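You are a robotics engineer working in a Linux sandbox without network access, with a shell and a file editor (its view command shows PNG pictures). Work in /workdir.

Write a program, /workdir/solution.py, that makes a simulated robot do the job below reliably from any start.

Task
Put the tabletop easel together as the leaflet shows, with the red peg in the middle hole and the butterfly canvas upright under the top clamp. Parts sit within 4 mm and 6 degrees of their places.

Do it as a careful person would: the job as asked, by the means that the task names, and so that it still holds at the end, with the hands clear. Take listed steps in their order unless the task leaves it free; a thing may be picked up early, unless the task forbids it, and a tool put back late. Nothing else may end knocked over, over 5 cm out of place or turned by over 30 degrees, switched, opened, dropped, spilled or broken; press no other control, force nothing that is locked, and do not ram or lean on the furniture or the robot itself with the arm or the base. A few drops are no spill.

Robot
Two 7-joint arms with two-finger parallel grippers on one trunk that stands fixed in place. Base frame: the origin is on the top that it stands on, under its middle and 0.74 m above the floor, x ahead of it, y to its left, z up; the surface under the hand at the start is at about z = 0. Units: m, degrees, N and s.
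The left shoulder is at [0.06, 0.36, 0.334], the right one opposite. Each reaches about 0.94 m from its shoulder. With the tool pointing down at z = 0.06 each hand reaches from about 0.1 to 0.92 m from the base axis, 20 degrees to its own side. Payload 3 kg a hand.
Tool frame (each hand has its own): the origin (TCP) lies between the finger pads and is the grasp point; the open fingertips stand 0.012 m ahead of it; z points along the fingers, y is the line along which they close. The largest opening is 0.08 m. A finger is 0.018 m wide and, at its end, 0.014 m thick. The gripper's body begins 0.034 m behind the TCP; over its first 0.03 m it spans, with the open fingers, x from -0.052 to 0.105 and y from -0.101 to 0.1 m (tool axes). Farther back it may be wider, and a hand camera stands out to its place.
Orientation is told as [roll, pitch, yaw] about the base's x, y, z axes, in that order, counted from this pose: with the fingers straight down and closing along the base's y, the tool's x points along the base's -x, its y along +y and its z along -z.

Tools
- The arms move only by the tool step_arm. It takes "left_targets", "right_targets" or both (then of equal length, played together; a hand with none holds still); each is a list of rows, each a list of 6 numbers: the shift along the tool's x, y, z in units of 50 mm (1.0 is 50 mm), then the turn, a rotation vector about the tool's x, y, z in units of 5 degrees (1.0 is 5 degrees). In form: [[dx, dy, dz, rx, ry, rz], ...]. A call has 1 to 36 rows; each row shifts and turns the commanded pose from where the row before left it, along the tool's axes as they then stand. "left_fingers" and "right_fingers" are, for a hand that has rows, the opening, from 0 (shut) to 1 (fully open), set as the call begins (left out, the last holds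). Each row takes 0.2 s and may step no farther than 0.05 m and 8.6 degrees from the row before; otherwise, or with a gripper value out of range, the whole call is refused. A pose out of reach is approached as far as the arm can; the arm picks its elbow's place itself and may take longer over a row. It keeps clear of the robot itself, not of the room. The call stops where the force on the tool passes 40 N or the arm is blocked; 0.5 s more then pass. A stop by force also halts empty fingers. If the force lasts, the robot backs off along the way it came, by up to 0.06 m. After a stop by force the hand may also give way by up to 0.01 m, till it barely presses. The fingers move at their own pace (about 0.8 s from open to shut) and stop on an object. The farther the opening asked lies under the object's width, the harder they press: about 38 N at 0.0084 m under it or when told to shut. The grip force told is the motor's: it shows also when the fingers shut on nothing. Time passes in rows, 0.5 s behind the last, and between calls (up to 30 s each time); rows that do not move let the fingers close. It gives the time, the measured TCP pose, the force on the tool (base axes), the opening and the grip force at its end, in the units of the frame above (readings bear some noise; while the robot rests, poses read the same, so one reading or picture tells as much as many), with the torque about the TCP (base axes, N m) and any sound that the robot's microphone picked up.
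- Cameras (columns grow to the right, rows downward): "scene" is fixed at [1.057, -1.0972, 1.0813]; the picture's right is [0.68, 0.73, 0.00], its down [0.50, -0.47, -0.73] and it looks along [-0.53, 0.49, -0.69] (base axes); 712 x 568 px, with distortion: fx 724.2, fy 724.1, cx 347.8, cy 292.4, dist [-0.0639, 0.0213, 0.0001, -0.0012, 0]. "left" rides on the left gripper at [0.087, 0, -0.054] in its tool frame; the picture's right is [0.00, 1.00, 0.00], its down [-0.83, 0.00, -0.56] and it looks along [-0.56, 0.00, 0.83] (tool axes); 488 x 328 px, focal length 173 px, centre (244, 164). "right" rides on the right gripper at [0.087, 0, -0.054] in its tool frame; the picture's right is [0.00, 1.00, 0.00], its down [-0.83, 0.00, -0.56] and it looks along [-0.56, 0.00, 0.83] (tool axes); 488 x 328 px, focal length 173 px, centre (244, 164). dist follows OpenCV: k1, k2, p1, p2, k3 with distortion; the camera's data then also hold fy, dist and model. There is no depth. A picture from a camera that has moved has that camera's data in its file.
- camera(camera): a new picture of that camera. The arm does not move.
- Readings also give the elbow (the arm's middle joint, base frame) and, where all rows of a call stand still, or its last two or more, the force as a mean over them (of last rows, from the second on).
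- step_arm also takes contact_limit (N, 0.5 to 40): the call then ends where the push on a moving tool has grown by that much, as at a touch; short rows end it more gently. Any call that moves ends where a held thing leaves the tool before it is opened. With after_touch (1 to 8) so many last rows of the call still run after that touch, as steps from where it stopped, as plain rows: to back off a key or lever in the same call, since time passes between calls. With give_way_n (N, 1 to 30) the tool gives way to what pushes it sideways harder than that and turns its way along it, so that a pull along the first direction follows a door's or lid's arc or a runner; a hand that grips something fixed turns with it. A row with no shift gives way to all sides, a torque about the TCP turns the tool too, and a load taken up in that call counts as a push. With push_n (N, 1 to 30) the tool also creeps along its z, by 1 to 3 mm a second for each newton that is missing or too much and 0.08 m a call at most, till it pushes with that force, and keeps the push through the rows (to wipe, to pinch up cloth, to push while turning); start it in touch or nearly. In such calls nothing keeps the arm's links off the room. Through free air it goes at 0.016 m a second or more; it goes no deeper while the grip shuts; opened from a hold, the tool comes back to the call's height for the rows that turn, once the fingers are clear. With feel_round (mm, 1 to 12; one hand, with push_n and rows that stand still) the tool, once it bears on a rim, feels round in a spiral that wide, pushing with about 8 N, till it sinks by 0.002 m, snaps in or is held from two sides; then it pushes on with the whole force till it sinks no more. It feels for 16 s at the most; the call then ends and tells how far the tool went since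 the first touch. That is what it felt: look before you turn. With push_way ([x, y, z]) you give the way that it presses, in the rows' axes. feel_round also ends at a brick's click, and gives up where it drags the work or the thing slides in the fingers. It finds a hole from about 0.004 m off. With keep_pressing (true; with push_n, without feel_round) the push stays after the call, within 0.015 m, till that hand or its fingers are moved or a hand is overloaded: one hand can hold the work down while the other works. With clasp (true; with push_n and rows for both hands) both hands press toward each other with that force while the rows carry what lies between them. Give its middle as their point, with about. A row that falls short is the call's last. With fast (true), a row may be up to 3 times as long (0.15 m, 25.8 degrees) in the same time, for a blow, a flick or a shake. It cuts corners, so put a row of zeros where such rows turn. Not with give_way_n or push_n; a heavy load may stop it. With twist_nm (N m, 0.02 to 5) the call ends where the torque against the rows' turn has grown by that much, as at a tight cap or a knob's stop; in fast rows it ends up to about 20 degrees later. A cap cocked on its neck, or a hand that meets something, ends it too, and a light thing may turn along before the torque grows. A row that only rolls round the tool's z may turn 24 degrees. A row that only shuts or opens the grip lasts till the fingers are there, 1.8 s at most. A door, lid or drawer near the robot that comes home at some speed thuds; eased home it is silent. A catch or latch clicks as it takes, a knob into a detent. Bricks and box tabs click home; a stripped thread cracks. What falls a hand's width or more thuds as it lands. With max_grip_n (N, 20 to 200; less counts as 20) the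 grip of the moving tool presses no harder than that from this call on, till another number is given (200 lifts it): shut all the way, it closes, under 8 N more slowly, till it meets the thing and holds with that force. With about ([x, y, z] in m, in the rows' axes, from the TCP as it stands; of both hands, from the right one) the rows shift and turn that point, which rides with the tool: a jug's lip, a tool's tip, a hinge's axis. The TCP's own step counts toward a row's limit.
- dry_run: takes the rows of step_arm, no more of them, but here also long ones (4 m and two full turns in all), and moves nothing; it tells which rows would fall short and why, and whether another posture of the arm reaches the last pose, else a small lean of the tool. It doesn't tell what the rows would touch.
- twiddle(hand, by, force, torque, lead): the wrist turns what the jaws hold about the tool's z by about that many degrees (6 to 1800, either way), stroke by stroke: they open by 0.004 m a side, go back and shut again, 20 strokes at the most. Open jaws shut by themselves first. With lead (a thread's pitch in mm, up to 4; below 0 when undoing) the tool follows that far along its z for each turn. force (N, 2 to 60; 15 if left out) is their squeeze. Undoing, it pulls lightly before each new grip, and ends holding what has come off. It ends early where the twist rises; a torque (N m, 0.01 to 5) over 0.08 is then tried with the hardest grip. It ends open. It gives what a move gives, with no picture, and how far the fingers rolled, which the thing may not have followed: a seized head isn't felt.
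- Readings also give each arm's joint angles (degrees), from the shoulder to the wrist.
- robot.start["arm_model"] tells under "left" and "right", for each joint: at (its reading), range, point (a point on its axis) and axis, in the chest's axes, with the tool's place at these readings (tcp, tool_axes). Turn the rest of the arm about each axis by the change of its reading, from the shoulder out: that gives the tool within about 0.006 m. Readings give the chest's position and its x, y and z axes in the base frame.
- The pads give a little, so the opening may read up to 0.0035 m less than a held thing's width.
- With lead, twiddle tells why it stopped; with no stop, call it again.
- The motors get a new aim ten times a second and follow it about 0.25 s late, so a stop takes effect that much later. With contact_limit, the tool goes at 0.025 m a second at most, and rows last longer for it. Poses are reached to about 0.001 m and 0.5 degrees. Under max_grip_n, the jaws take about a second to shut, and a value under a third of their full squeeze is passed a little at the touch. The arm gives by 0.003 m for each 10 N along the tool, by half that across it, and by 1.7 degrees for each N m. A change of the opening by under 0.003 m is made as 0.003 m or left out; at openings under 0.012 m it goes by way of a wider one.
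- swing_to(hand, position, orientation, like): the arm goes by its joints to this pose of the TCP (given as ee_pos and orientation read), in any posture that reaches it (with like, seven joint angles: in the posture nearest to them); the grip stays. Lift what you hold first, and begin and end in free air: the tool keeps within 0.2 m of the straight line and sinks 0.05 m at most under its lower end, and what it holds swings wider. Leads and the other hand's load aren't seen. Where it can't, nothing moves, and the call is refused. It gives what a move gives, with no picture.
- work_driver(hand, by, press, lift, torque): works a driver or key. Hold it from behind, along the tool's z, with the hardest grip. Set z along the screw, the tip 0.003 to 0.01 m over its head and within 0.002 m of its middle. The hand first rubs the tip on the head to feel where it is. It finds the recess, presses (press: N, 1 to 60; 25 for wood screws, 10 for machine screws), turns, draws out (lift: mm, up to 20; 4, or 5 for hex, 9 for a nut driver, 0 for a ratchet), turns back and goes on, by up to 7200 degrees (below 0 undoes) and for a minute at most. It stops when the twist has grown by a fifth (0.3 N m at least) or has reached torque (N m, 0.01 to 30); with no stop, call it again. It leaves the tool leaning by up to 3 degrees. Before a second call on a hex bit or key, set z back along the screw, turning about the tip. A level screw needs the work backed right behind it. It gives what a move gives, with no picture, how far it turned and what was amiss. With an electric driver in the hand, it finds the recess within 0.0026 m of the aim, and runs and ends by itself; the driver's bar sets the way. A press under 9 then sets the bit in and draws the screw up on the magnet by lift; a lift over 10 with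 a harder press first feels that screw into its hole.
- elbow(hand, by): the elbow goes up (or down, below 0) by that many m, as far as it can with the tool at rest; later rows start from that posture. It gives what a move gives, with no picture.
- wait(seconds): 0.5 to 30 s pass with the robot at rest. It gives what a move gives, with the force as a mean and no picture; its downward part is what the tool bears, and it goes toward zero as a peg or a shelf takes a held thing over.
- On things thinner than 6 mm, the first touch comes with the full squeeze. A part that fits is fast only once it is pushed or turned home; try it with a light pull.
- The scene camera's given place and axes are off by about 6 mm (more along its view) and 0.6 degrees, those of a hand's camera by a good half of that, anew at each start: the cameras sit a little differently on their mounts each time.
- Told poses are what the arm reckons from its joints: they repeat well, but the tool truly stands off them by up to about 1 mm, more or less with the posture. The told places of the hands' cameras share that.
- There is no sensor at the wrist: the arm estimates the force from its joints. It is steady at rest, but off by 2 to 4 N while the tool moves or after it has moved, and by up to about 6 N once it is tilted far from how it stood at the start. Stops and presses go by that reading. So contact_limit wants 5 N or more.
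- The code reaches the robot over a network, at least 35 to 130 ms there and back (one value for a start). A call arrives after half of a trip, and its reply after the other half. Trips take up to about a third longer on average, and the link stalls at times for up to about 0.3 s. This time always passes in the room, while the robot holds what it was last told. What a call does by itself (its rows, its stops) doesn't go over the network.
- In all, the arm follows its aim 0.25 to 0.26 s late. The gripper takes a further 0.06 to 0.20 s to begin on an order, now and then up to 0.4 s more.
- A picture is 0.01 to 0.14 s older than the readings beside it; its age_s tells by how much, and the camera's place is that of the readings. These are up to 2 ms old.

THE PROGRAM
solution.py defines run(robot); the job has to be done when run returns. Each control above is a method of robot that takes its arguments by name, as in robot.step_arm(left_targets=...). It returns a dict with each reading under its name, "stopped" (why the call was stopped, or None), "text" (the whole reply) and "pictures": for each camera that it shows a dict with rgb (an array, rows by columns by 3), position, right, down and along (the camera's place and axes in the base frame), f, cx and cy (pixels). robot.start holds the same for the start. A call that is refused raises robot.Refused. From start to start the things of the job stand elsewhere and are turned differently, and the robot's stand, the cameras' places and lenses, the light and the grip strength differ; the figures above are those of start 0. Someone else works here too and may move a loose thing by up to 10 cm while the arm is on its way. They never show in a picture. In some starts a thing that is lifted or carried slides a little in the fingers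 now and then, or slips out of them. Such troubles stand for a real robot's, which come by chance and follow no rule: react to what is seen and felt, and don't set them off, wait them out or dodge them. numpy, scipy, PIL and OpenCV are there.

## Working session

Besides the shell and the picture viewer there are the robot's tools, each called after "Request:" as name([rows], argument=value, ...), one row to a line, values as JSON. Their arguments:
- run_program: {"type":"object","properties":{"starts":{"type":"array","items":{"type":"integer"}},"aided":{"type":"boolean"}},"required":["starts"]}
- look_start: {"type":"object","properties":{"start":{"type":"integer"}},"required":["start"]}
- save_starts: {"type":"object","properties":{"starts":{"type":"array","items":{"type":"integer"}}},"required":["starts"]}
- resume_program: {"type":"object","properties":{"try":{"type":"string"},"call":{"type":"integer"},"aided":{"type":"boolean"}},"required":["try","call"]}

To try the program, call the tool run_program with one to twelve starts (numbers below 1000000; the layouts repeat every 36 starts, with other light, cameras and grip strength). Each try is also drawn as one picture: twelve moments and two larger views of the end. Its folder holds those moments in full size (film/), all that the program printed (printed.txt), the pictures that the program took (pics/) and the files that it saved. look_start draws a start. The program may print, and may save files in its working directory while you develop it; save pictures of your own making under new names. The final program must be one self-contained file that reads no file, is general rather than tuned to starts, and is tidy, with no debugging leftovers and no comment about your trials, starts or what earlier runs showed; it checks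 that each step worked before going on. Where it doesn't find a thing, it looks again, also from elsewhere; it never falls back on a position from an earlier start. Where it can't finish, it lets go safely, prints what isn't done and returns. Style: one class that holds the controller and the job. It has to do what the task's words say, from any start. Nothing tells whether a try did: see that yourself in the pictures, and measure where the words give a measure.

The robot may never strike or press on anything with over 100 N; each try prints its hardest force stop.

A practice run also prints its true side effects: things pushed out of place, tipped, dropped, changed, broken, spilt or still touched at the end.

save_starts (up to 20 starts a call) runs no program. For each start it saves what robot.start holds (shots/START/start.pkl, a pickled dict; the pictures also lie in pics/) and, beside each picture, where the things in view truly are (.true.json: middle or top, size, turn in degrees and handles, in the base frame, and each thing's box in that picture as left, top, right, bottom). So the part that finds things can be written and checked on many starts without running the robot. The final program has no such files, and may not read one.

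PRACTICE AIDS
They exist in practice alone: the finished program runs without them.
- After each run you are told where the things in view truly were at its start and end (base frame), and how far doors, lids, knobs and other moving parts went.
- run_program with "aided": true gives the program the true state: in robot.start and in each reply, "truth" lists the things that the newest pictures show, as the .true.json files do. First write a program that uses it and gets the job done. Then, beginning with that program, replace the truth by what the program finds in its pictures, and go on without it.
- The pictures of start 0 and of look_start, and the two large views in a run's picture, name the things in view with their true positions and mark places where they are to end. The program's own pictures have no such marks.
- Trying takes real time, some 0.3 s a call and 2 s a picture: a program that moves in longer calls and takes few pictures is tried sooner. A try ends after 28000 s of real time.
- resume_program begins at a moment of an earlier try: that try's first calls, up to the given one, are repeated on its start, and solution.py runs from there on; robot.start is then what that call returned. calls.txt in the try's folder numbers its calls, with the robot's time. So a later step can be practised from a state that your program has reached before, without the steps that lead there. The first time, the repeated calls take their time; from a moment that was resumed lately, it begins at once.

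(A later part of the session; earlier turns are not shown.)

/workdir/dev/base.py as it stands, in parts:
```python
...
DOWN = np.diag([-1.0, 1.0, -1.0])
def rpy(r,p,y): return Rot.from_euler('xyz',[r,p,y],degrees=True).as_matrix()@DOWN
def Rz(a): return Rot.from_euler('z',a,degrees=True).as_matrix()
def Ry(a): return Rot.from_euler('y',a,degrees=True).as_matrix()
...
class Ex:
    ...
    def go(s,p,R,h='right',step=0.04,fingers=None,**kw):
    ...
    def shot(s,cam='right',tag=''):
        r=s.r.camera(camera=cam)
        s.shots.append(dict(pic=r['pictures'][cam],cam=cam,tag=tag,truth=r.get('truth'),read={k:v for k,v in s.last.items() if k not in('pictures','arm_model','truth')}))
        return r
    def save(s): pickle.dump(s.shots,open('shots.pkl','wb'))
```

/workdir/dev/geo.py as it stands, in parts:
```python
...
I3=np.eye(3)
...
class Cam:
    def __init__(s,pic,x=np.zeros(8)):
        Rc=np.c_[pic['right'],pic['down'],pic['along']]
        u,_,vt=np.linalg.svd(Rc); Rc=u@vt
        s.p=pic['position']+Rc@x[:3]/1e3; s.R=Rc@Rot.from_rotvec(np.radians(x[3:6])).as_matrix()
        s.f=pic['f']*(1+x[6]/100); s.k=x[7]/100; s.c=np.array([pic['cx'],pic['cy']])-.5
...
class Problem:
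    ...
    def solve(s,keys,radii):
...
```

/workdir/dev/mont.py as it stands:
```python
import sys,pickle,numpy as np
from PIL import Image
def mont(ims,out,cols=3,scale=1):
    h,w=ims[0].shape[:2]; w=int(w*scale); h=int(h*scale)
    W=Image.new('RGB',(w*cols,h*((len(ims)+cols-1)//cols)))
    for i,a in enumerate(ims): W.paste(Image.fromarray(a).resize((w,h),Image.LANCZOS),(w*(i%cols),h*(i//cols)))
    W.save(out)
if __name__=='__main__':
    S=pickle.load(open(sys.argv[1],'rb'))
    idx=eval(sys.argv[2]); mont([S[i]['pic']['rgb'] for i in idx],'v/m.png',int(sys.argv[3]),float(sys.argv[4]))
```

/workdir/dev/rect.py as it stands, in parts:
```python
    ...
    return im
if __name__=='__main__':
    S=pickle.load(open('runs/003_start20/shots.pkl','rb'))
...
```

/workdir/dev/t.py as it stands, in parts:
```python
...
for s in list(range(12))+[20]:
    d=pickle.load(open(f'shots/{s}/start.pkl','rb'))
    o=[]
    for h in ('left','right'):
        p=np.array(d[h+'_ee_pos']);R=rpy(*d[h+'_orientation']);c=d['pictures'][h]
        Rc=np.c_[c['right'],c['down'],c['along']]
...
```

View /workdir/v/m.png

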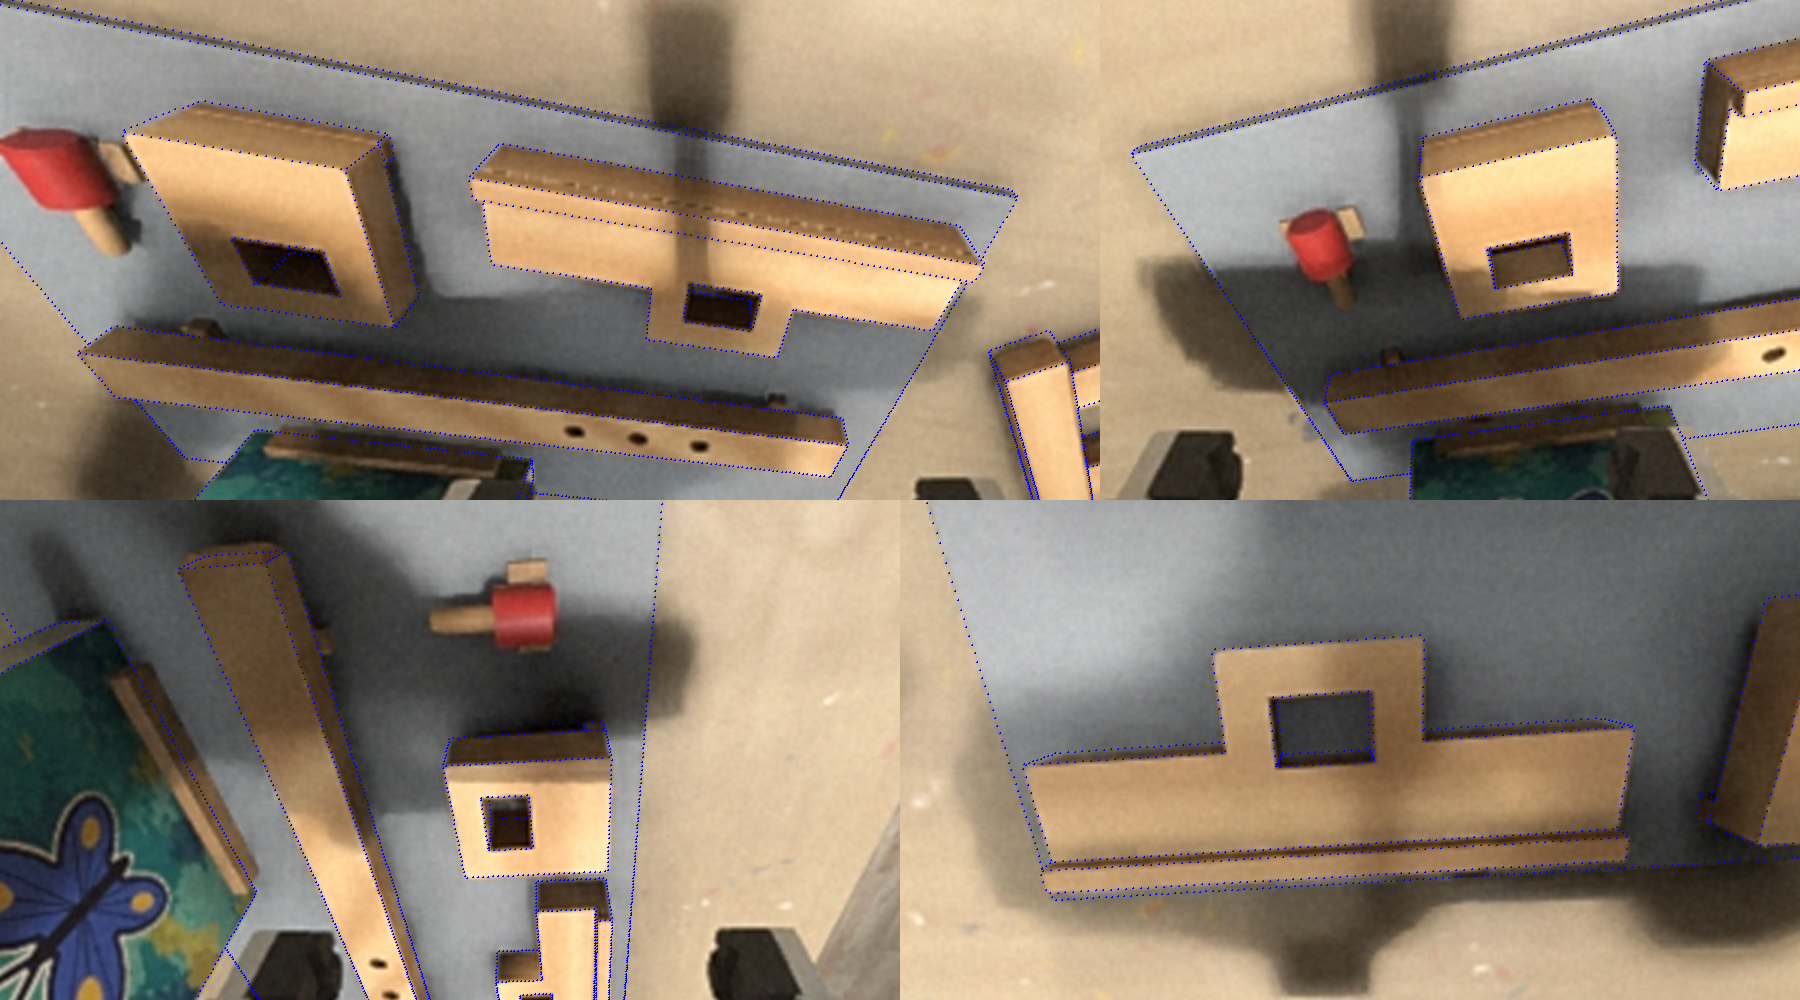

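```bash
cd /workdir; cat > dev/top.py <<'EOF'
from geo import *
def sproj(pic,P):
    Rc=np.c_[pic['right'],pic['down'],pic['along']]
    q=(P-pic['position'])@Rc; x=q[...,0]/q[...,2]; y=q[...,1]/q[...,2]
    k1,k2,p1,p2,k3=pic.get('dist',np.zeros(5)); r=x*x+y*y; s=1+k1*r+k2*r*r+k3*r**3
    return (x*s+2*p1*x*y+p2*(r+2*x*x))*pic['f']+pic['cx']-.5,(y*s+p1*(r+2*y*y)+2*p2*x*y)*pic.get('fy',pic['f'])+pic['cy']-.5
if __name__=='__main__':
    ims=[]
    for s in (0,2,4,8,10,14,16,22,25,28,30,31):
        pic=pickle.load(open(f'shots/{s}/start.pkl','rb'))['pictures']['scene']
        res=.0027; Y,X=np.meshgrid(np.arange(-1.1,.5,res),np.arange(-.2,.8,res))
        u,v=sproj(pic,np.stack([X,Y,0*X],-1))
        im=cv2.remap(pic['rgb'],u.astype('f4'),v.astype('f4'),cv2.INTER_LINEAR)
        for k in range(-11,9):
            c=(255,0,0) if k==0 else (0,0,255) if k%5==0 else (0,150,0)
            x=int((k*.1+1.1)/res); y=int((k*.1+.2)/res)
            if 0<=x<im.shape[1]: im[::3,x]=c
            if 0<=y<im.shape[0]: im[y,::3]=c
        cv2.putText(im,str(s),(5,25),0,.8,(255,255,0),2); ims.append(im)
    cv2.imwrite('v/m.png',np.vstack([np.hstack(ims[i:i+3]) for i in range(0,12,3)])[...,::-1])
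EOF
python3 dev/top.py
```

```text
(no output)
```

View /workdir/v/m.png

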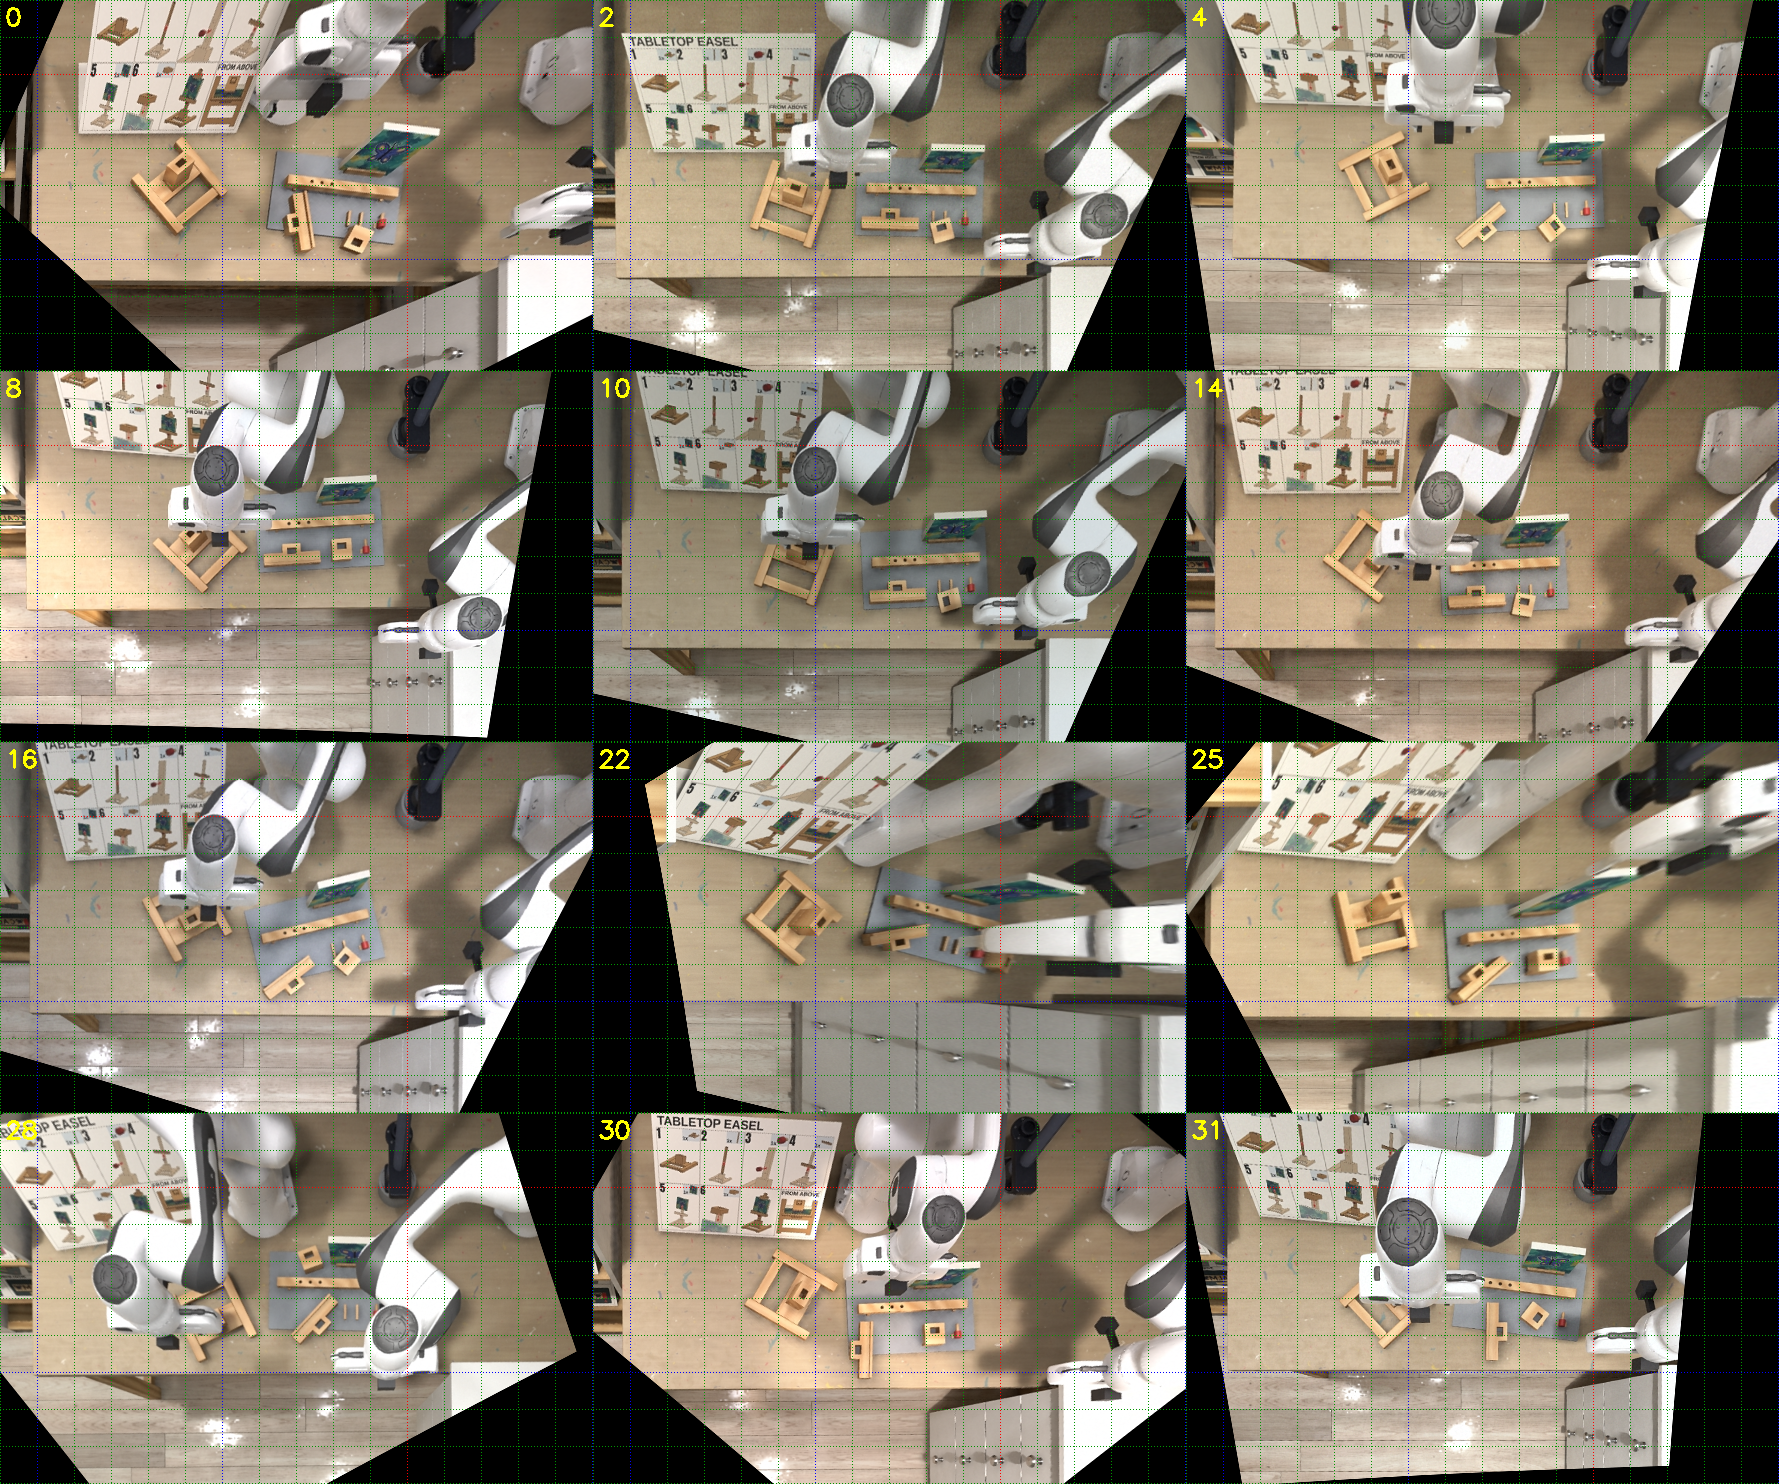

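```bash
cd /workdir; cat > dev/e3.py <<'EOF'
def run(robot):
    e=Ex(robot)
    T={t['name']:t for t in robot.start['truth']}
    def swing(h,p,o,like=None):
        t=e.last['clock']
        kw={} if like is None else dict(like=like)
        try:
            r=robot.swing_to(hand=h,position=list(map(float,p)),orientation=list(map(float,o)),**kw); e.last.update(r)
            print('swing',h,p,o,'->',r[h+'_ee_pos'],r[h+'_orientation'],r[h+'_joint angles'],r['stopped'],round(r['clock']-t,1))
        except robot.Refused as x: print('refused',x)
    e.go([0.5,0.25,0.38],rpy(0,0,0),'left')
    e.go([0.45,-0.12,0.30],rpy(0,0,0))
    # left camera looks along -y
    R=Rz(-90)@Ry(-70)@DOWN
    for y,z in ((0.22,0.30),):
        e.go([0.45,y-0.07,z],R,'left')
    for yaw in (0,45,90,135,180,0,-45,-90):
        e.go([0.45,-0.12,0.30],rpy(0,0,yaw if yaw!=180 else 179)); e.shot('left',tag='hand')
    e.go([0.45,-0.12,0.30],rpy(0,0,0))
    for f in (0.6,0.3,0.2,0.0,1.0):
        r=robot.step_arm(right_targets=[[0]*6]*4,right_fingers=f); e.last.update(r); print(f,r['right_grip_width'],r['right_finger_force'],r['clock']); e.shot(tag='fingers')
    e.go([0.45,0.3,0.4],R,'left')
    def view(target,az,el,dist,off=20,tag=''):
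        R=Rz(az)@Ry(-(90-el-off))@DOWN
        d=Rz(az)@np.array([np.cos(np.radians(el)),0,-np.sin(np.radians(el))])
        cam=np.array(target)-d*dist
        p=cam-R@np.array([0.087,0,-0.054])
        e.go(p,R); e.shot(tag=tag)
    pg=np.array(T['ledge peg']['centre'])
    e.go([0.42,-0.1,0.25],rpy(0,0,90))
    view(pg,90,88,0.085,off=0,tag='peg')
    view(pg+[-0.06,0.02,0],90,88,0.1,off=0,tag='peg')
    e.go([0.42,-0.2,0.25],rpy(0,0,90))
    m=np.array(T['easel mast']['centre'])
    view(m+[0.02,-0.145,0],90,80,0.085,off=5,tag='mast')
    e.go([0.38,-0.4,0.25],rpy(0,0,90))
    F=T['easel foot']; yaw=F['yaw']; c=np.array(F['centre'])
    g=c+Rz(yaw)@[0,0.026,0]; g[2]=0.055
    swing('right',g+[0,0,0.12],[0,0,yaw+90])
    R=rpy(0,0,yaw+90)
    e.go(g,R,contact_limit=10); e.shot(tag='grip')
    r=robot.step_arm(right_targets=[[0]*6]*4,right_fingers=0.0); e.last.update(r); print(r['right_grip_width'],r['right_finger_force'])
    e.go(g+[0,0,0.01],R); r=e.shot(tag='grip'); print(r['truth'][0]); print(robot.wait(seconds=0.5)['right_wrist_force'])
    g2=g+[0.0,-0.12,0]; R2=rpy(0,0,yaw+90+100)
    e.go(g2+[0,0,0.01],R2); e.go(g2,R2,contact_limit=8)
    r=robot.step_arm(right_targets=[[0]*6]*4,right_fingers=1.0); e.last.update(r)
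    e.go(g2+[0,0,0.15],R2); r=e.shot('scene')
    swing('right',[0.45,-0.5,0.3],[0,0,0],[-18.6, -26.3, -2.6, 150.3, -1.3, 56.0, -20.2])
    swing('right',[0.45,-0.5,0.3],[0,0,0],[40, -26.3, -60, 150.3, -30, 56.0, 0])
    swing('right',[0.45,-0.5,0.3],[0,0,170],[-18.6, -26.3, -2.6, 150.3, -1.3, 56.0, -190.2])
    print(robot.dry_run(right_targets=[[0,0,0,0,0,-9],[20,0,0,0,0,0]]))
    e.save()
EOF
cat dev/base.py dev/e3.py > solution.py
```

```text
(no output)
```

Request:
run_program(starts=[27], aided=true)

```text
start 27: the program ran to its end; ended at 87 s after 56 calls; force stops 0; side effects: pressed on wallx- with the arm or base; picture: runs/005_start27/film.png
truly, at the start (base frame, m): easel foot middle [0.347, -0.568, 0.035], turned -73.0 degrees; easel mast middle [0.308, -0.233, 0.021], turned 179.0 degrees; ledge peg middle [0.38, -0.114, 0.015], turned 89.0 degrees; canvas ledge middle [0.386, -0.314, 0.019], turned 89.0 degrees; butterfly canvas middle [0.245, -0.171, 0.071], turned 89.0 degrees; top clamp middle [0.386, -0.182, 0.02], turned 89.0 degrees; easel parts board middle [0.323, -0.233, 0.01], turned 89.0 degrees
truly, at the end (base frame, m): easel foot middle [0.384, -0.704, 0.035], turned 27.0 degrees; easel mast middle [0.308, -0.233, 0.021], turned 179.0 degrees; ledge peg middle [0.38, -0.114, 0.015], turned 89.0 degrees; canvas ledge middle [0.386, -0.314, 0.019], turned 89.0 degrees; butterfly canvas middle [0.245, -0.171, 0.071], turned 89.0 degrees; top clamp middle [0.386, -0.182, 0.02], turned 89.0 degrees; easel parts board middle [0.323, -0.233, 0.01], turned 89.0 degrees
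.3
go [ 0.3719 -0.5604  0.065 ] err [0.  0.4 0.4] 0.25 None [43.5, 26.0, -62.8, 155.0, 63.4, 26.1, -94.6] [-1.7, -1.3, -3.4] []
{'name': 'easel foot', 'centre': [0.347, -0.567, 0.045], 'size': [0.174, 0.19, 0.07], 'yaw': -73.0, 'tilt': 0, 'foot_top_z': [0.009, 0.081]}
[-0.1, -0.8, -2.7]
go [ 0.3719 -0.6804  0.065 ] err [-0.6 -0.2  0.1] 0.45 None [7.1, 25.2, -45.5, 143.6, 45.2, 25.1, -194.6] [-0.9, -2.6, -2.2] []
go [ 0.3719 -0.6804  0.055 ] err [ 0.2 -0.6  0.3] 0.1 None [4.7, 26.6, -42.8, 142.9, 47.5, 24.4, -196.7] [-2.1, -1.0, -0.4] []
go [ 0.3719 -0.6804  0.205 ] err [-0.4  0.3 -0.3] 0.17 None [22.6, -14.9, -69.7, 145.4, -21.2, 42.0, -147.2] [-0.8, -0.7, 1.2] []
swing right [0.45, -0.5, 0.3] [0, 0, 0] -> [0.4498, -0.5002, 0.3002] [0.1, -0.2, 0.1] [-21.8, -21.1, 1.9, 145.9, 1.0, 55.0, -20.7] None 3.9
swing right [0.45, -0.5, 0.3] [0, 0, 0] -> [0.4501, -0.4997, 0.3001] [-0.1, 0.2, -0.1] [34.9, -33.5, -51.3, 144.2, -29.4, 61.9, 3.8] None 2.3
swing right [0.45, -0.5, 0.3] [0, 0, 170] -> [0.4502, -0.5005, 0.3002] [-0.1, 0.3, 170.1] [-13.3, -21.2, -6.4, 145.9, -2.7, 54.9, -187.7] None 5.3
{'stopped': None, 'text': 'right hand would fall short: row 2 (row 2: joint 1 at its end (1 is at the shoulder); short by 0.54 m and 0.0 degrees; no clear posture reaches the last pose from here)', 'right hand would fall short': 'row 2 (row 2: joint 1 at its end (1 is at the shoulder); short by 0.54 m and 0.0 degrees; no clear posture reaches the last pose from here)', 'truth': [{'name': 'easel foot', 'centre': [0.384, -0.704, 0.035], 'size': [0.174, 0.19, 0.07], 'yaw': 27.0, 'tilt': 0, 'foot_top_z': [0.0, 0.07]}, {'name': 'easel mast', 'centre': [0.308, -0.233, 0.021], 'size': [0.024, 0.016, 0.29], 'yaw': 179.0, 'tilt': 90, 'foot_top_z': [0.013, 0.029]}, {'name': 'ledge peg', 'centre': [0.38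, -0.114, 0.015], 'size': [0.017, 0.017, 0.038], 'yaw': 89.0, 'tilt': 90, 'foot_top_z': [0.006, 0.023]}, {'name': 'canvas ledge', 'centre': [0.386, -0.314, 0.019], 'size': [0.15, 0.055, 0.025], 'yaw': 89.0, 'tilt': 0, 'foot_top_z': [0.006, 0.031]}, {'name': 'butterfly canvas', 'centre': [0.245, -0.171, 0.071], 'size': [0.13, 0.017, 0.13], 'yaw': 89.0, 'tilt': 0, 'foot_top_z': [0.006, 0.136]}, {'name': 'top clamp', 'centre': [0.386, -0.182, 0.02], 'size': [0.052, 0.055, 0.025], 'yaw': 89.0, 'tilt': 0, 'foot_top_z': [0.007, 0.032]}, {'name': 'easel parts board', 'centre': [0.323, -0.233, 0.01], 'size': [0.34, 0.21, 0.02], 'yaw': 89.0, 'tilt': 0, 'foot_top_z': [0.0, 0.02]}], 'pictures': {}}
```

```bash
cd /workdir; cut -c1-200 runs/005_start27/printed.txt | head -32; python3 dev/mont.py runs/005_start27/shots.pkl "[0,1,2,3,6,7,9,11,13,14,15,16]" 4 1.0
```

```text
go [0.5  0.25 0.38] err [-0.4 -0.1 -0.4] 0.2 None [21.5, -18.3, -6.8, 131.1, -2.3, 67.2, 15.8] [0.9, -0.3, -0.3] []
go [ 0.45 -0.12  0.3 ] err [-0.7  0.5 -0.1] 0.0 None [-5.6, -16.3, 36.0, 138.1, 11.5, 55.8, 22.8] [-0.3, -1.6, 0.6] []
go [0.45 0.15 0.3 ] err [31.7 62.3 48.8] 68.37 stopped in row 7 (left hand): the arm was blocked (forearm on something outside); the commanded pose is now the measured one [32.9, -28.6, -17.6, 150.8, 
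go [ 0.45 -0.12  0.3 ] err [-0.6  0.5  0.4] 0.0 None [-5.5, -16.4, 35.9, 138.1, 11.6, 55.9, 22.8] [-1.8, -0.4, 0.9] []
go [ 0.45 -0.12  0.3 ] err [ 0.4 -0.4 -0.1] 0.32 None [1.1, -15.1, 29.5, 138.1, 9.0, 55.3, -20.6] [-1.7, -0.7, 0.6] []
go [ 0.45 -0.12  0.3 ] err [ 0.2 -0.1 -0.5] 0.2 None [7.1, -14.3, 23.8, 138.2, 6.9, 55.2, -63.6] [0.8, -1.2, 0.8] []
go [ 0.45 -0.12  0.3 ] err [0.  0.1 0. ] 0.14 None [12.9, -13.9, 18.3, 138.2, 5.1, 55.0, -107.2] [-0.6, -1.3, 0.3] []
go [ 0.45 -0.12  0.3 ] err [ 0.   0.  -0.1] 0.3 None [18.2, -13.5, 13.0, 138.2, 3.9, 55.0, -150.7] [-0.6, -0.5, 0.2] []
go [ 0.45 -0.12  0.3 ] err [-0.1 -0.1  0.5] 0.45 None [-3.6, -15.9, 34.0, 138.0, 10.4, 55.8, 23.9] [-0.7, -0.4, 0.3] []
go [ 0.45 -0.12  0.3 ] err [ 0.2 -0.2 -0.3] 0.22 None [-11.1, -17.6, 41.2, 138.1, 13.9, 55.9, 65.8] [-0.8, 0.0, 0.4] []
go [ 0.45 -0.12  0.3 ] err [ 0.2 -0.4 -0.1] 0.14 None [-19.2, -20.0, 48.7, 137.7, 17.7, 57.1, 107.9] [-1.1, -0.7, -1.0] []
go [ 0.45 -0.12  0.3 ] err [ 0.2 -0.1 -0.1] 0.33 None [-4.0, -15.9, 34.3, 138.0, 10.9, 55.7, 22.9] [-0.9, -0.2, 0.6] []
0.6 0.0479 0.1 30.8
0.3 0.024 0.1 32.4
0.2 0.016 0.1 34.0
0.0 0.0 30.6 35.7
1.0 0.0799 0.1 38.0
go [0.45 0.3  0.4 ] err [ 30.7 -80.8 -50. ] 64.54 stopped in row 2 (left hand): the arm was blocked (forearm on something outside); the commanded pose is now the measured one [31.2, -29.3, -17.4, 151.
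go [ 0.42 -0.1   0.25] err [-0.6  0.8  0.1] 0.24 None [10.1, -12.2, 25.9, 144.2, 7.1, 47.3, -59.4] [-0.3, -1.4, -0.3] []
go [ 0.38   -0.0281  0.049 ] err [ 0.2  0.7 -0.5] 0.28 None [21.8, 22.1, 19.6, 143.6, -22.0, 15.1, -28.5] [-0.7, -0.8, 2.2] []
go [ 0.32   -0.0087  0.064 ] err [ 0.3 -0.3  0.6] 0.14 None [26.2, 16.8, 22.7, 149.0, -20.6, 14.8, -22.3] [-0.5, -1.1, 1.0] []
go [ 0.42 -0.2   0.25] err [ 0.2 -0.3 -0.1] 0.41 None [5.5, -21.2, 18.8, 153.1, 9.6, 47.2, -73.4] [-1.1, 0.3, -0.2] []
go [ 0.328  -0.3014  0.0585] err [ 0.1 -1.2  0.6] 0.45 None [-4.6, 3.1, 27.7, 173.1, 51.8, 3.4, -118.7] [0.1, 1.0, 2.7] []
go [ 0.38 -0.4   0.25] err [ 0.4 -0.2 -0.4] 0.32 None [123.1, 51.8, -128.0, 161.5, 43.2, 64.6, -130.8] [-0.8, 1.6, 1.4] []
swing right [ 0.37186392 -0.56039834  0.175     ] [0, 0, 17.0] -> [0.3722, -0.5607, 0.1746] [0.1, -0.1, 17.0] [82.2, 34.8, -107.8, 157.4, 48.9, 46.3, -84.5] None 1.9
go [ 0.3719 -0.5604  0.055 ] err [-0.3 -0.2 -0.1] 0.22 None [40.5, 27.8, -59.0, 154.0, 67.4, 25.8, -97.4] [-0.7, -1.0, 1.7] []
0.0559 39.3
go [ 0.3719 -0.5604  0.065 ] err [0.  0.4 0.4] 0.25 None [43.5, 26.0, -62.8, 155.0, 63.4, 26.1, -94.6] [-1.7, -1.3, -3.4] []
{'name': 'easel foot', 'centre': [0.347, -0.567, 0.045], 'size': [0.174, 0.19, 0.07], 'yaw': -73.0, 'tilt': 0, 'foot_top_z': [0.009, 0.081]}
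[-0.1, -0.8, -2.7]
go [ 0.3719 -0.6804  0.065 ] err [-0.6 -0.2  0.1] 0.45 None [7.1, 25.2, -45.5, 143.6, 45.2, 25.1, -194.6] [-0.9, -2.6, -2.2] []
go [ 0.3719 -0.6804  0.055 ] err [ 0.2 -0.6  0.3] 0.1 None [4.7, 26.6, -42.8, 142.9, 47.5, 24.4, -196.7] [-2.1, -1.0, -0.4] []
```

View /workdir/v/m.png

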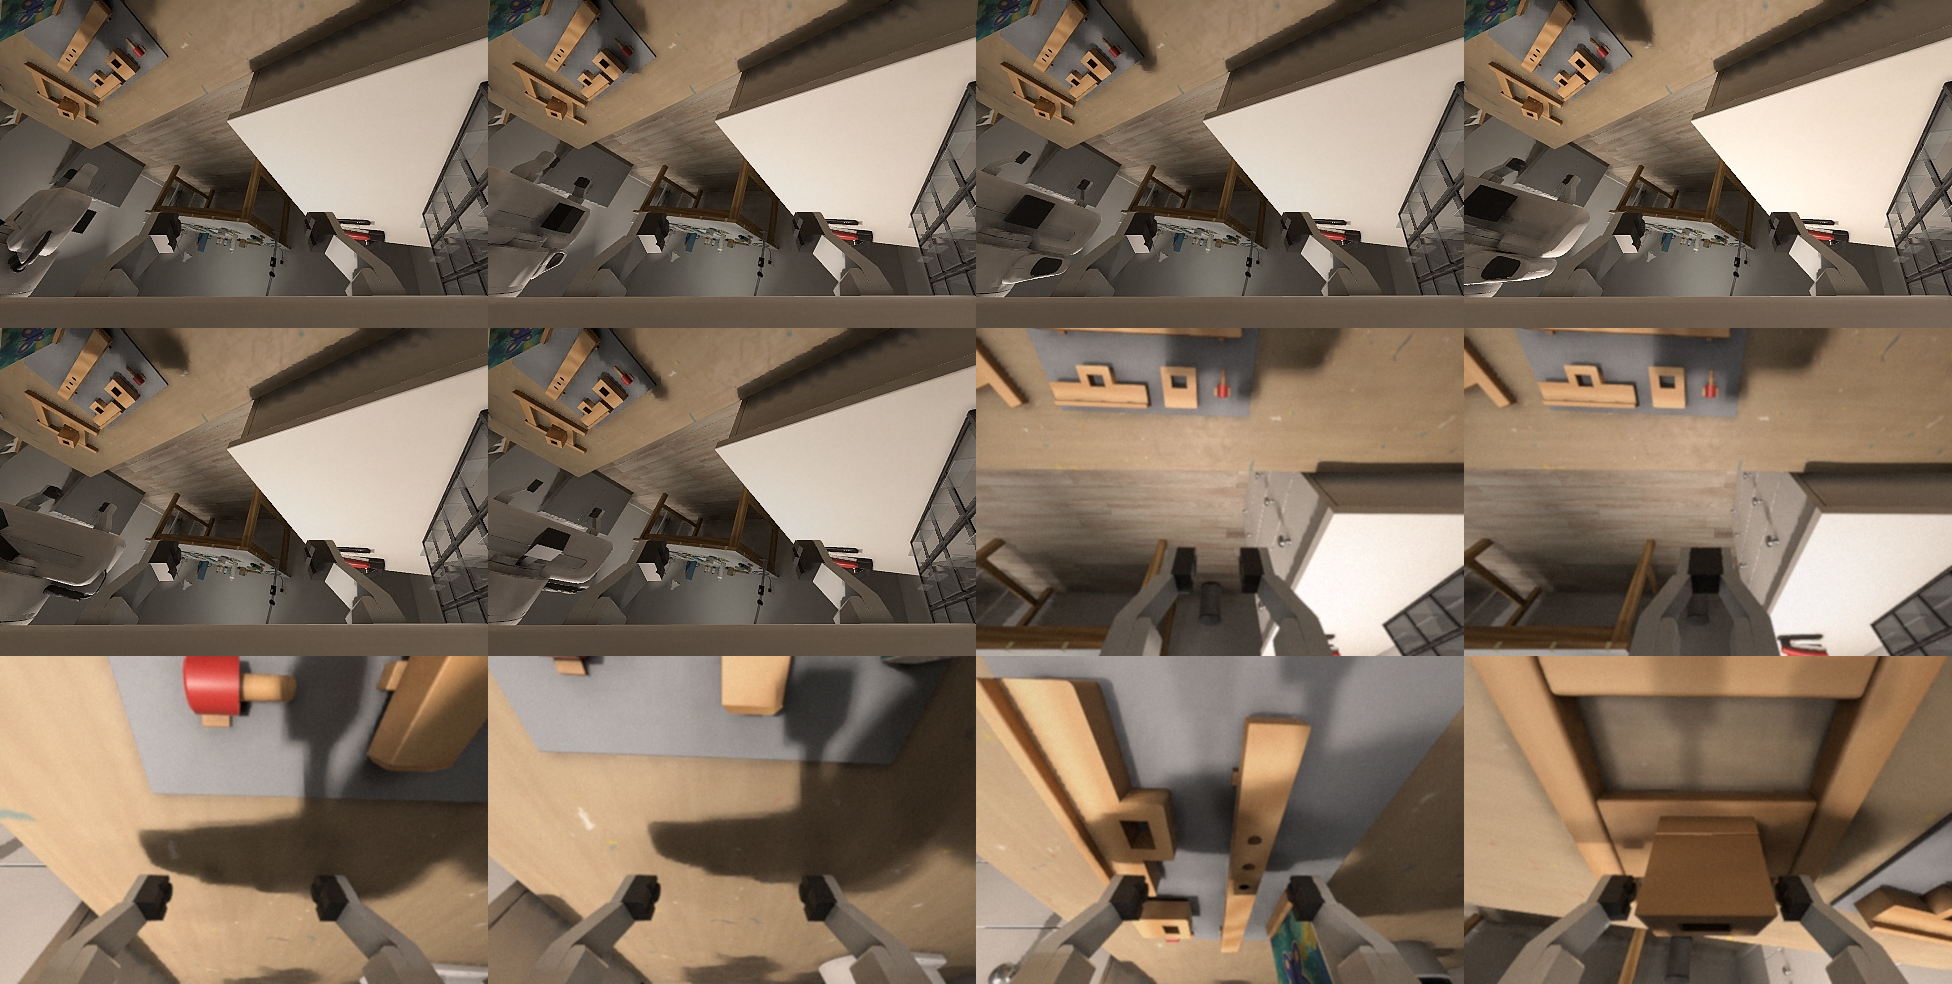

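```bash
cd /workdir; python3 - <<'EOF'
import pickle,cv2,numpy as np
S=pickle.load(open('runs/005_start27/shots.pkl','rb'))
print(S[0]['read']['left_elbow'],S[0]['read']['left_joint angles'],S[0]['read']['left_ee_pos'],S[0]['read']['left_orientation'])
z=lambda i,y0,y1,x0,x1:cv2.resize(S[i]['pic']['rgb'][y0:y1,x0:x1],None,fx=4,fy=4,interpolation=cv2.INTER_CUBIC)
cv2.imwrite('v/m.png',np.hstack([z(13,0,130,170,460),z(14,0,130,215,315),z(15,40,170,250,350)])[...,::-1])
for s in range(36):
    d=pickle.load(open(f'shots/{s}/start.pkl','rb')); print(s,d['right_elbow'][0],d['right_joint angles'][:4],end='; ')
EOF
```

```text
[0.0041, 0.4258, 0.6489] [32.9, -28.7, -17.7, 150.8, 18.1, 37.4, -26.6] [0.4816, 0.2123, 0.349] [-15.1, -24.1, -26.6]
0 -0.0351 [-10.1, -30.1, -20.0, 145.4]; 1 -0.0622 [-16.4, -37.9, 4.7, 163.2]; 2 -0.056 [-17.0, -36.3, -0.7, 149.1]; 3 0.011 [-30.5, -24.8, 1.0, 147.7]; 4 -0.18 [3.6, -62.1, -13.8, 162.3]; 5 -0.1299 [1.4, -48.9, -29.0, 164.0]; 6 0.01 [12.0, -23.3, -29.8, 145.1]; 7 -0.0069 [-26.7, -28.0, 0.0, 142.6]; 8 -0.098 [-22.8, -46.0, -2.2, 155.9]; 9 0.009 [-35.4, -26.0, 2.0, 156.9]; 10 -0.017 [-27.8, -30.2, 1.0, 152.1]; 11 0.0129 [-21.6, -23.7, 0.5, 144.8]; 12 0.0079 [-28.0, -25.0, -0.3, 140.1]; 13 -0.1259 [-1.8, -49.3, -3.0, 158.1]; 14 0.027 [-24.3, -21.0, 1.1, 148.4]; 15 0.0259 [-25.8, -21.3, 0.5, 145.8]; 16 -0.0153 [-34.1, -30.9, 0.6, 153.8]; 17 -0.007 [-24.9, -27.7, 0.1, 144.0]; 18 -0.0721 [-17.8, -39.8, -0.1, 153.4]; 19 0.0019 [-37.3, -28.5, 4.5, 159.0]; 20 -0.0172 [-17.0, -28.9, 0.4, 143.3]; 21 -0.031 [-17.0, -31.6, -0.7, 145.4]; 22 -0.0581 [-27.9, -39.3, 3.6, 161.4]; 23 -0.1259 [-15.8, -50.8, -1.5, 158.7]; 24 -0.0032 [-24.2, -26.9, 0.2, 144.4]; 25 -0.086 [4.0, -41.1, -14.4, 165.5]; 26 0.2461 [15.3, 20.8, -16.9, 105.3]; 27 0.0159 [-24.7, -23.2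, -0.4, 138.6]; 28 0.0339 [-17.3, -19.5, 0.5, 143.3]; 29 -0.002 [-16.7, -26.1, 0.1, 141.1]; 30 -0.1151 [3.7, -47.1, -15.1, 163.7]; 31 -0.0569 [-11.3, -36.0, -0.5, 148.6]; 32 0.0241 [-28.9, -22.1, 2.0, 153.7]; 33 -0.02 [-36.1, -33.1, 4.6, 159.4]; 34 -0.162 [-18.5, -60.5, 1.5, 162.3]; 35 -0.028 [-18.1, -31.3, 1.5, 153.4]; 
```

View /workdir/v/m.png

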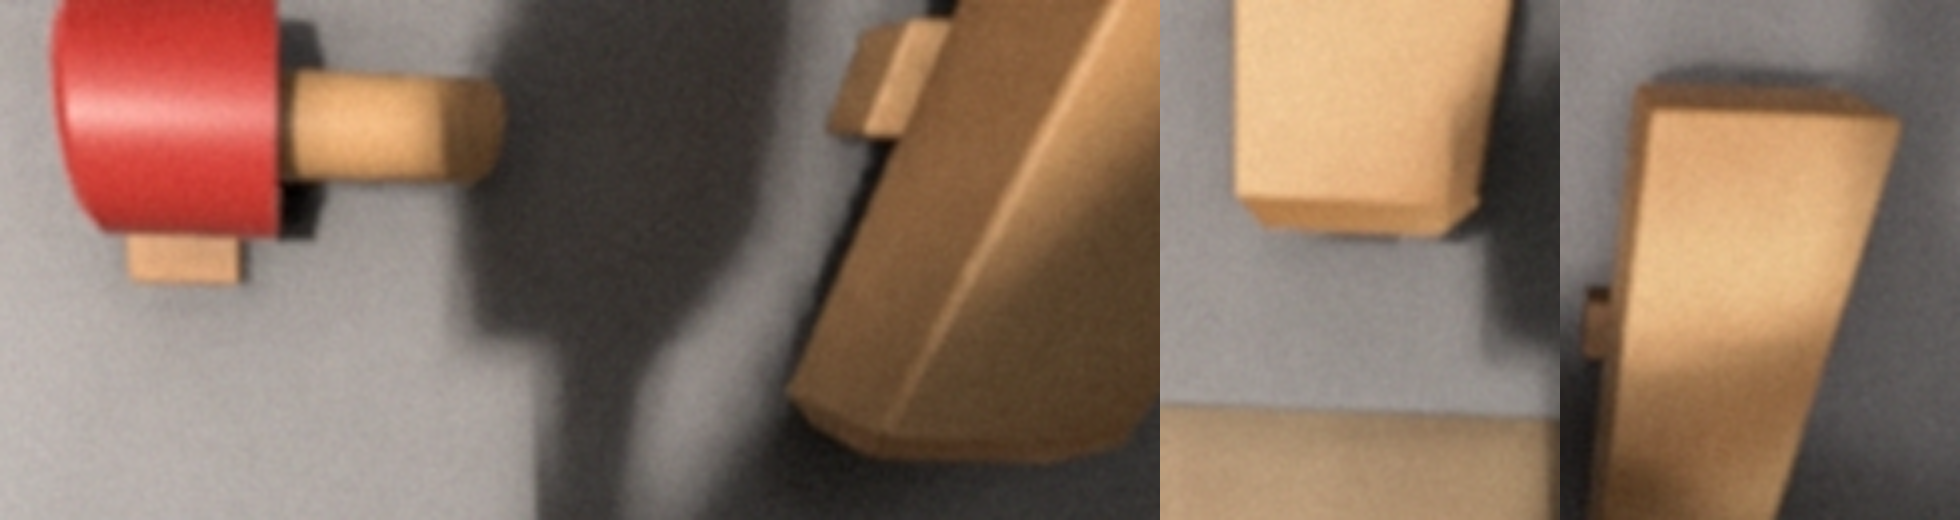

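```bash
cd /workdir; cat > dev/kin.py <<'EOF'
from geo import *
def skew(a): return np.array([[0,-a[2],a[1]],[a[2],0,-a[0]],[-a[1],a[0],0]])
class Kin:
    def __init__(s,start,h):
        m=start['arm_model'][h]; s.q0=np.array(m['at']); s.lim=np.array(m['range'])
        C=np.array(start['chest axes']).T; c=np.array(start['chest position'])
        s.pt=np.array(m['point'])@C.T+c; s.ax=np.array(m['axis'])@C.T; s.ax/=np.linalg.norm(s.ax,axis=1)[:,None]
        s.tcp=C@m['tcp']+c; s.R=C@np.array(m['tool_axes']).T
        u,_,vt=np.linalg.svd(s.R); s.R=u@vt
        s.K=np.array([skew(a) for a in s.ax]); s.K2=s.K@s.K
    def fk(s,q):
        d=np.radians(q-s.q0); E=I3+np.sin(d)[:,None,None]*s.K+(1-np.cos(d))[:,None,None]*s.K2
        R=I3;t=np.zeros(3);P=[];A=[]
        for i in range(7):
            P.append(R@s.pt[i]+t);A.append(R@s.ax[i])
            t=t+R@(s.pt[i]-E[i]@s.pt[i]); R=R@E[i]
        return R@s.tcp+t,R@s.R,np.array(P),np.array(A)
    def ik(s,p,R,q,n=60):
        q=np.array(q,float)
        for _ in range(n):
            p1,R1,P,A=s.fk(q)
            e=np.r_[p-p1,.25*Rot.from_matrix(R@R1.T).as_rotvec()]
            if np.abs(e).max()<2e-4: return q
            J=np.vstack([np.cross(A,p1-P).T,.25*A.T])
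            dq=J.T@np.linalg.solve(J@J.T+4e-4*np.eye(6),e)
            dq*=min(1,.4/np.abs(dq).max())
            q=np.clip(q+np.degrees(dq),s.lim[:,0]+2,s.lim[:,1]-2)
        return None
if __name__=='__main__':
    st=pickle.load(open('shots/27/start.pkl','rb')); K=Kin(st,'right')
    for s in pickle.load(open('runs/005_start27/shots.pkl','rb'))[::2]:
        r=s['read']; p,R,P,A=K.fk(np.array(r['right_joint angles']))
        print(np.round((p-r['right_ee_pos'])*1e3,1),np.degrees(Rot.from_matrix(R.T@rpy(*r['right_orientation'])).magnitude()).round(2),np.round((P[3]-r['right_elbow'])*1e3,1))
    K=Kin(st,'left'); rng=np.random.default_rng(0)
    R=Rz(-90)@Ry(-55)@DOWN
    for k in range(12):
        q=K.ik(np.array([.55,.05,.28]),R,rng.uniform(K.lim[:,0],K.lim[:,1])*.6)
        if q is not None: print(q.round(),K.fk(q)[2][3].round(2),K.fk(q)[2][4].round(2))
EOF
python3 dev/kin.py
```

```text
[-0.1 -0.2  0. ] 0.11 [-0.3 -0.3  0. ]
[-0.1  0.2 -0. ] 0.12 [0.  0.4 0.1]
[0.2 0.5 0.6] 0.12 [-0.5  0.1 -0.1]
[0.  0.4 0.1] 0.08 [-0.2  0.2  0.1]
[-0.2 -0.  -0.3] 0.08 [ 0.4 -0.2 -0.5]
[-0.2 -0.  -0.2] 0.08 [ 0.4 -0.2 -0.5]
[-0.1  0.1 -0.5] 0.08 [ 0.4 -0.2 -0.5]
[-0.7 -0.3 -0. ] 0.04 [0.4 0.1 0.5]
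[0.2 0.5 0.3] 0.11 [-0.2  0.4 -0.2]
[-0.1 -0.3  0.2] 0.05 [ 0.4 -0.  -0.1]
[  71.    8.  -51.  128.   79.   57. -123.] [0.15 0.29 0.64] [0.48 0.19 0.44]
[ -17.    7.   40.  128.   72.   48. -120.] [0.17 0.34 0.64] [0.47 0.19 0.43]
[  51.    6.  -30.  128.   77.   55. -122.] [0.16 0.3  0.64] [0.48 0.19 0.44]
[  40.    6.  -18.  128.   76.   53. -122.] [0.16 0.31 0.64] [0.48 0.19 0.44]
[  75.    9.  -55.  128.   80.   58. -123.] [0.15 0.28 0.64] [0.48 0.19 0.44]
[ -57.   34.   86.  132.   38.   26. -102.] [0.23 0.47 0.59] [0.46 0.21 0.41]
```

```bash
cd /workdir; cat > dev/e4.py <<'EOF'
def run(robot):
    e=Ex(robot)
    def swing(h,p,R,like=None):
        o=Rot.from_matrix(R@DOWN).as_euler('xyz',degrees=True)
        t=e.last['clock']
        kw={} if like is None else dict(like=like)
        try:
            r=robot.swing_to(hand=h,position=list(map(float,p)),orientation=list(map(float,o)),**kw); e.last.update(r)
            print('swing',h,p,o,'->',r[h+'_ee_pos'],r[h+'_orientation'],r[h+'_joint angles'],r['stopped'],round(r['clock']-t,1))
        except robot.Refused as x: print('refused',x)
    swing('left',[.55,.05,.28],Rz(-90)@Ry(-55)@DOWN,[40,6,-18,128,76,53,-122])
    swing('right',[0.55,-0.17,0.28],rpy(0,0,0),[-5.5, -16.4, 35.9, 138.1, 11.6, 55.9, 22.8])
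    for yaw in (0,45,90,135,179,90,0,-45,-90):
        e.go([0.55,-0.17,0.28],rpy(0,0,yaw)); e.shot('left',tag='hand')
    e.go([0.55,-0.17,0.28],rpy(0,0,0))
    e.go([0.55,-0.09,0.36],rpy(0,0,0)); e.shot('left',tag='hand')
    e.go([0.55,-0.25,0.15],rpy(0,0,0)); e.shot('left',tag='hand')
    e.save()
EOF
cat dev/base.py dev/e4.py > solution.py
```

```text
(no output)
```

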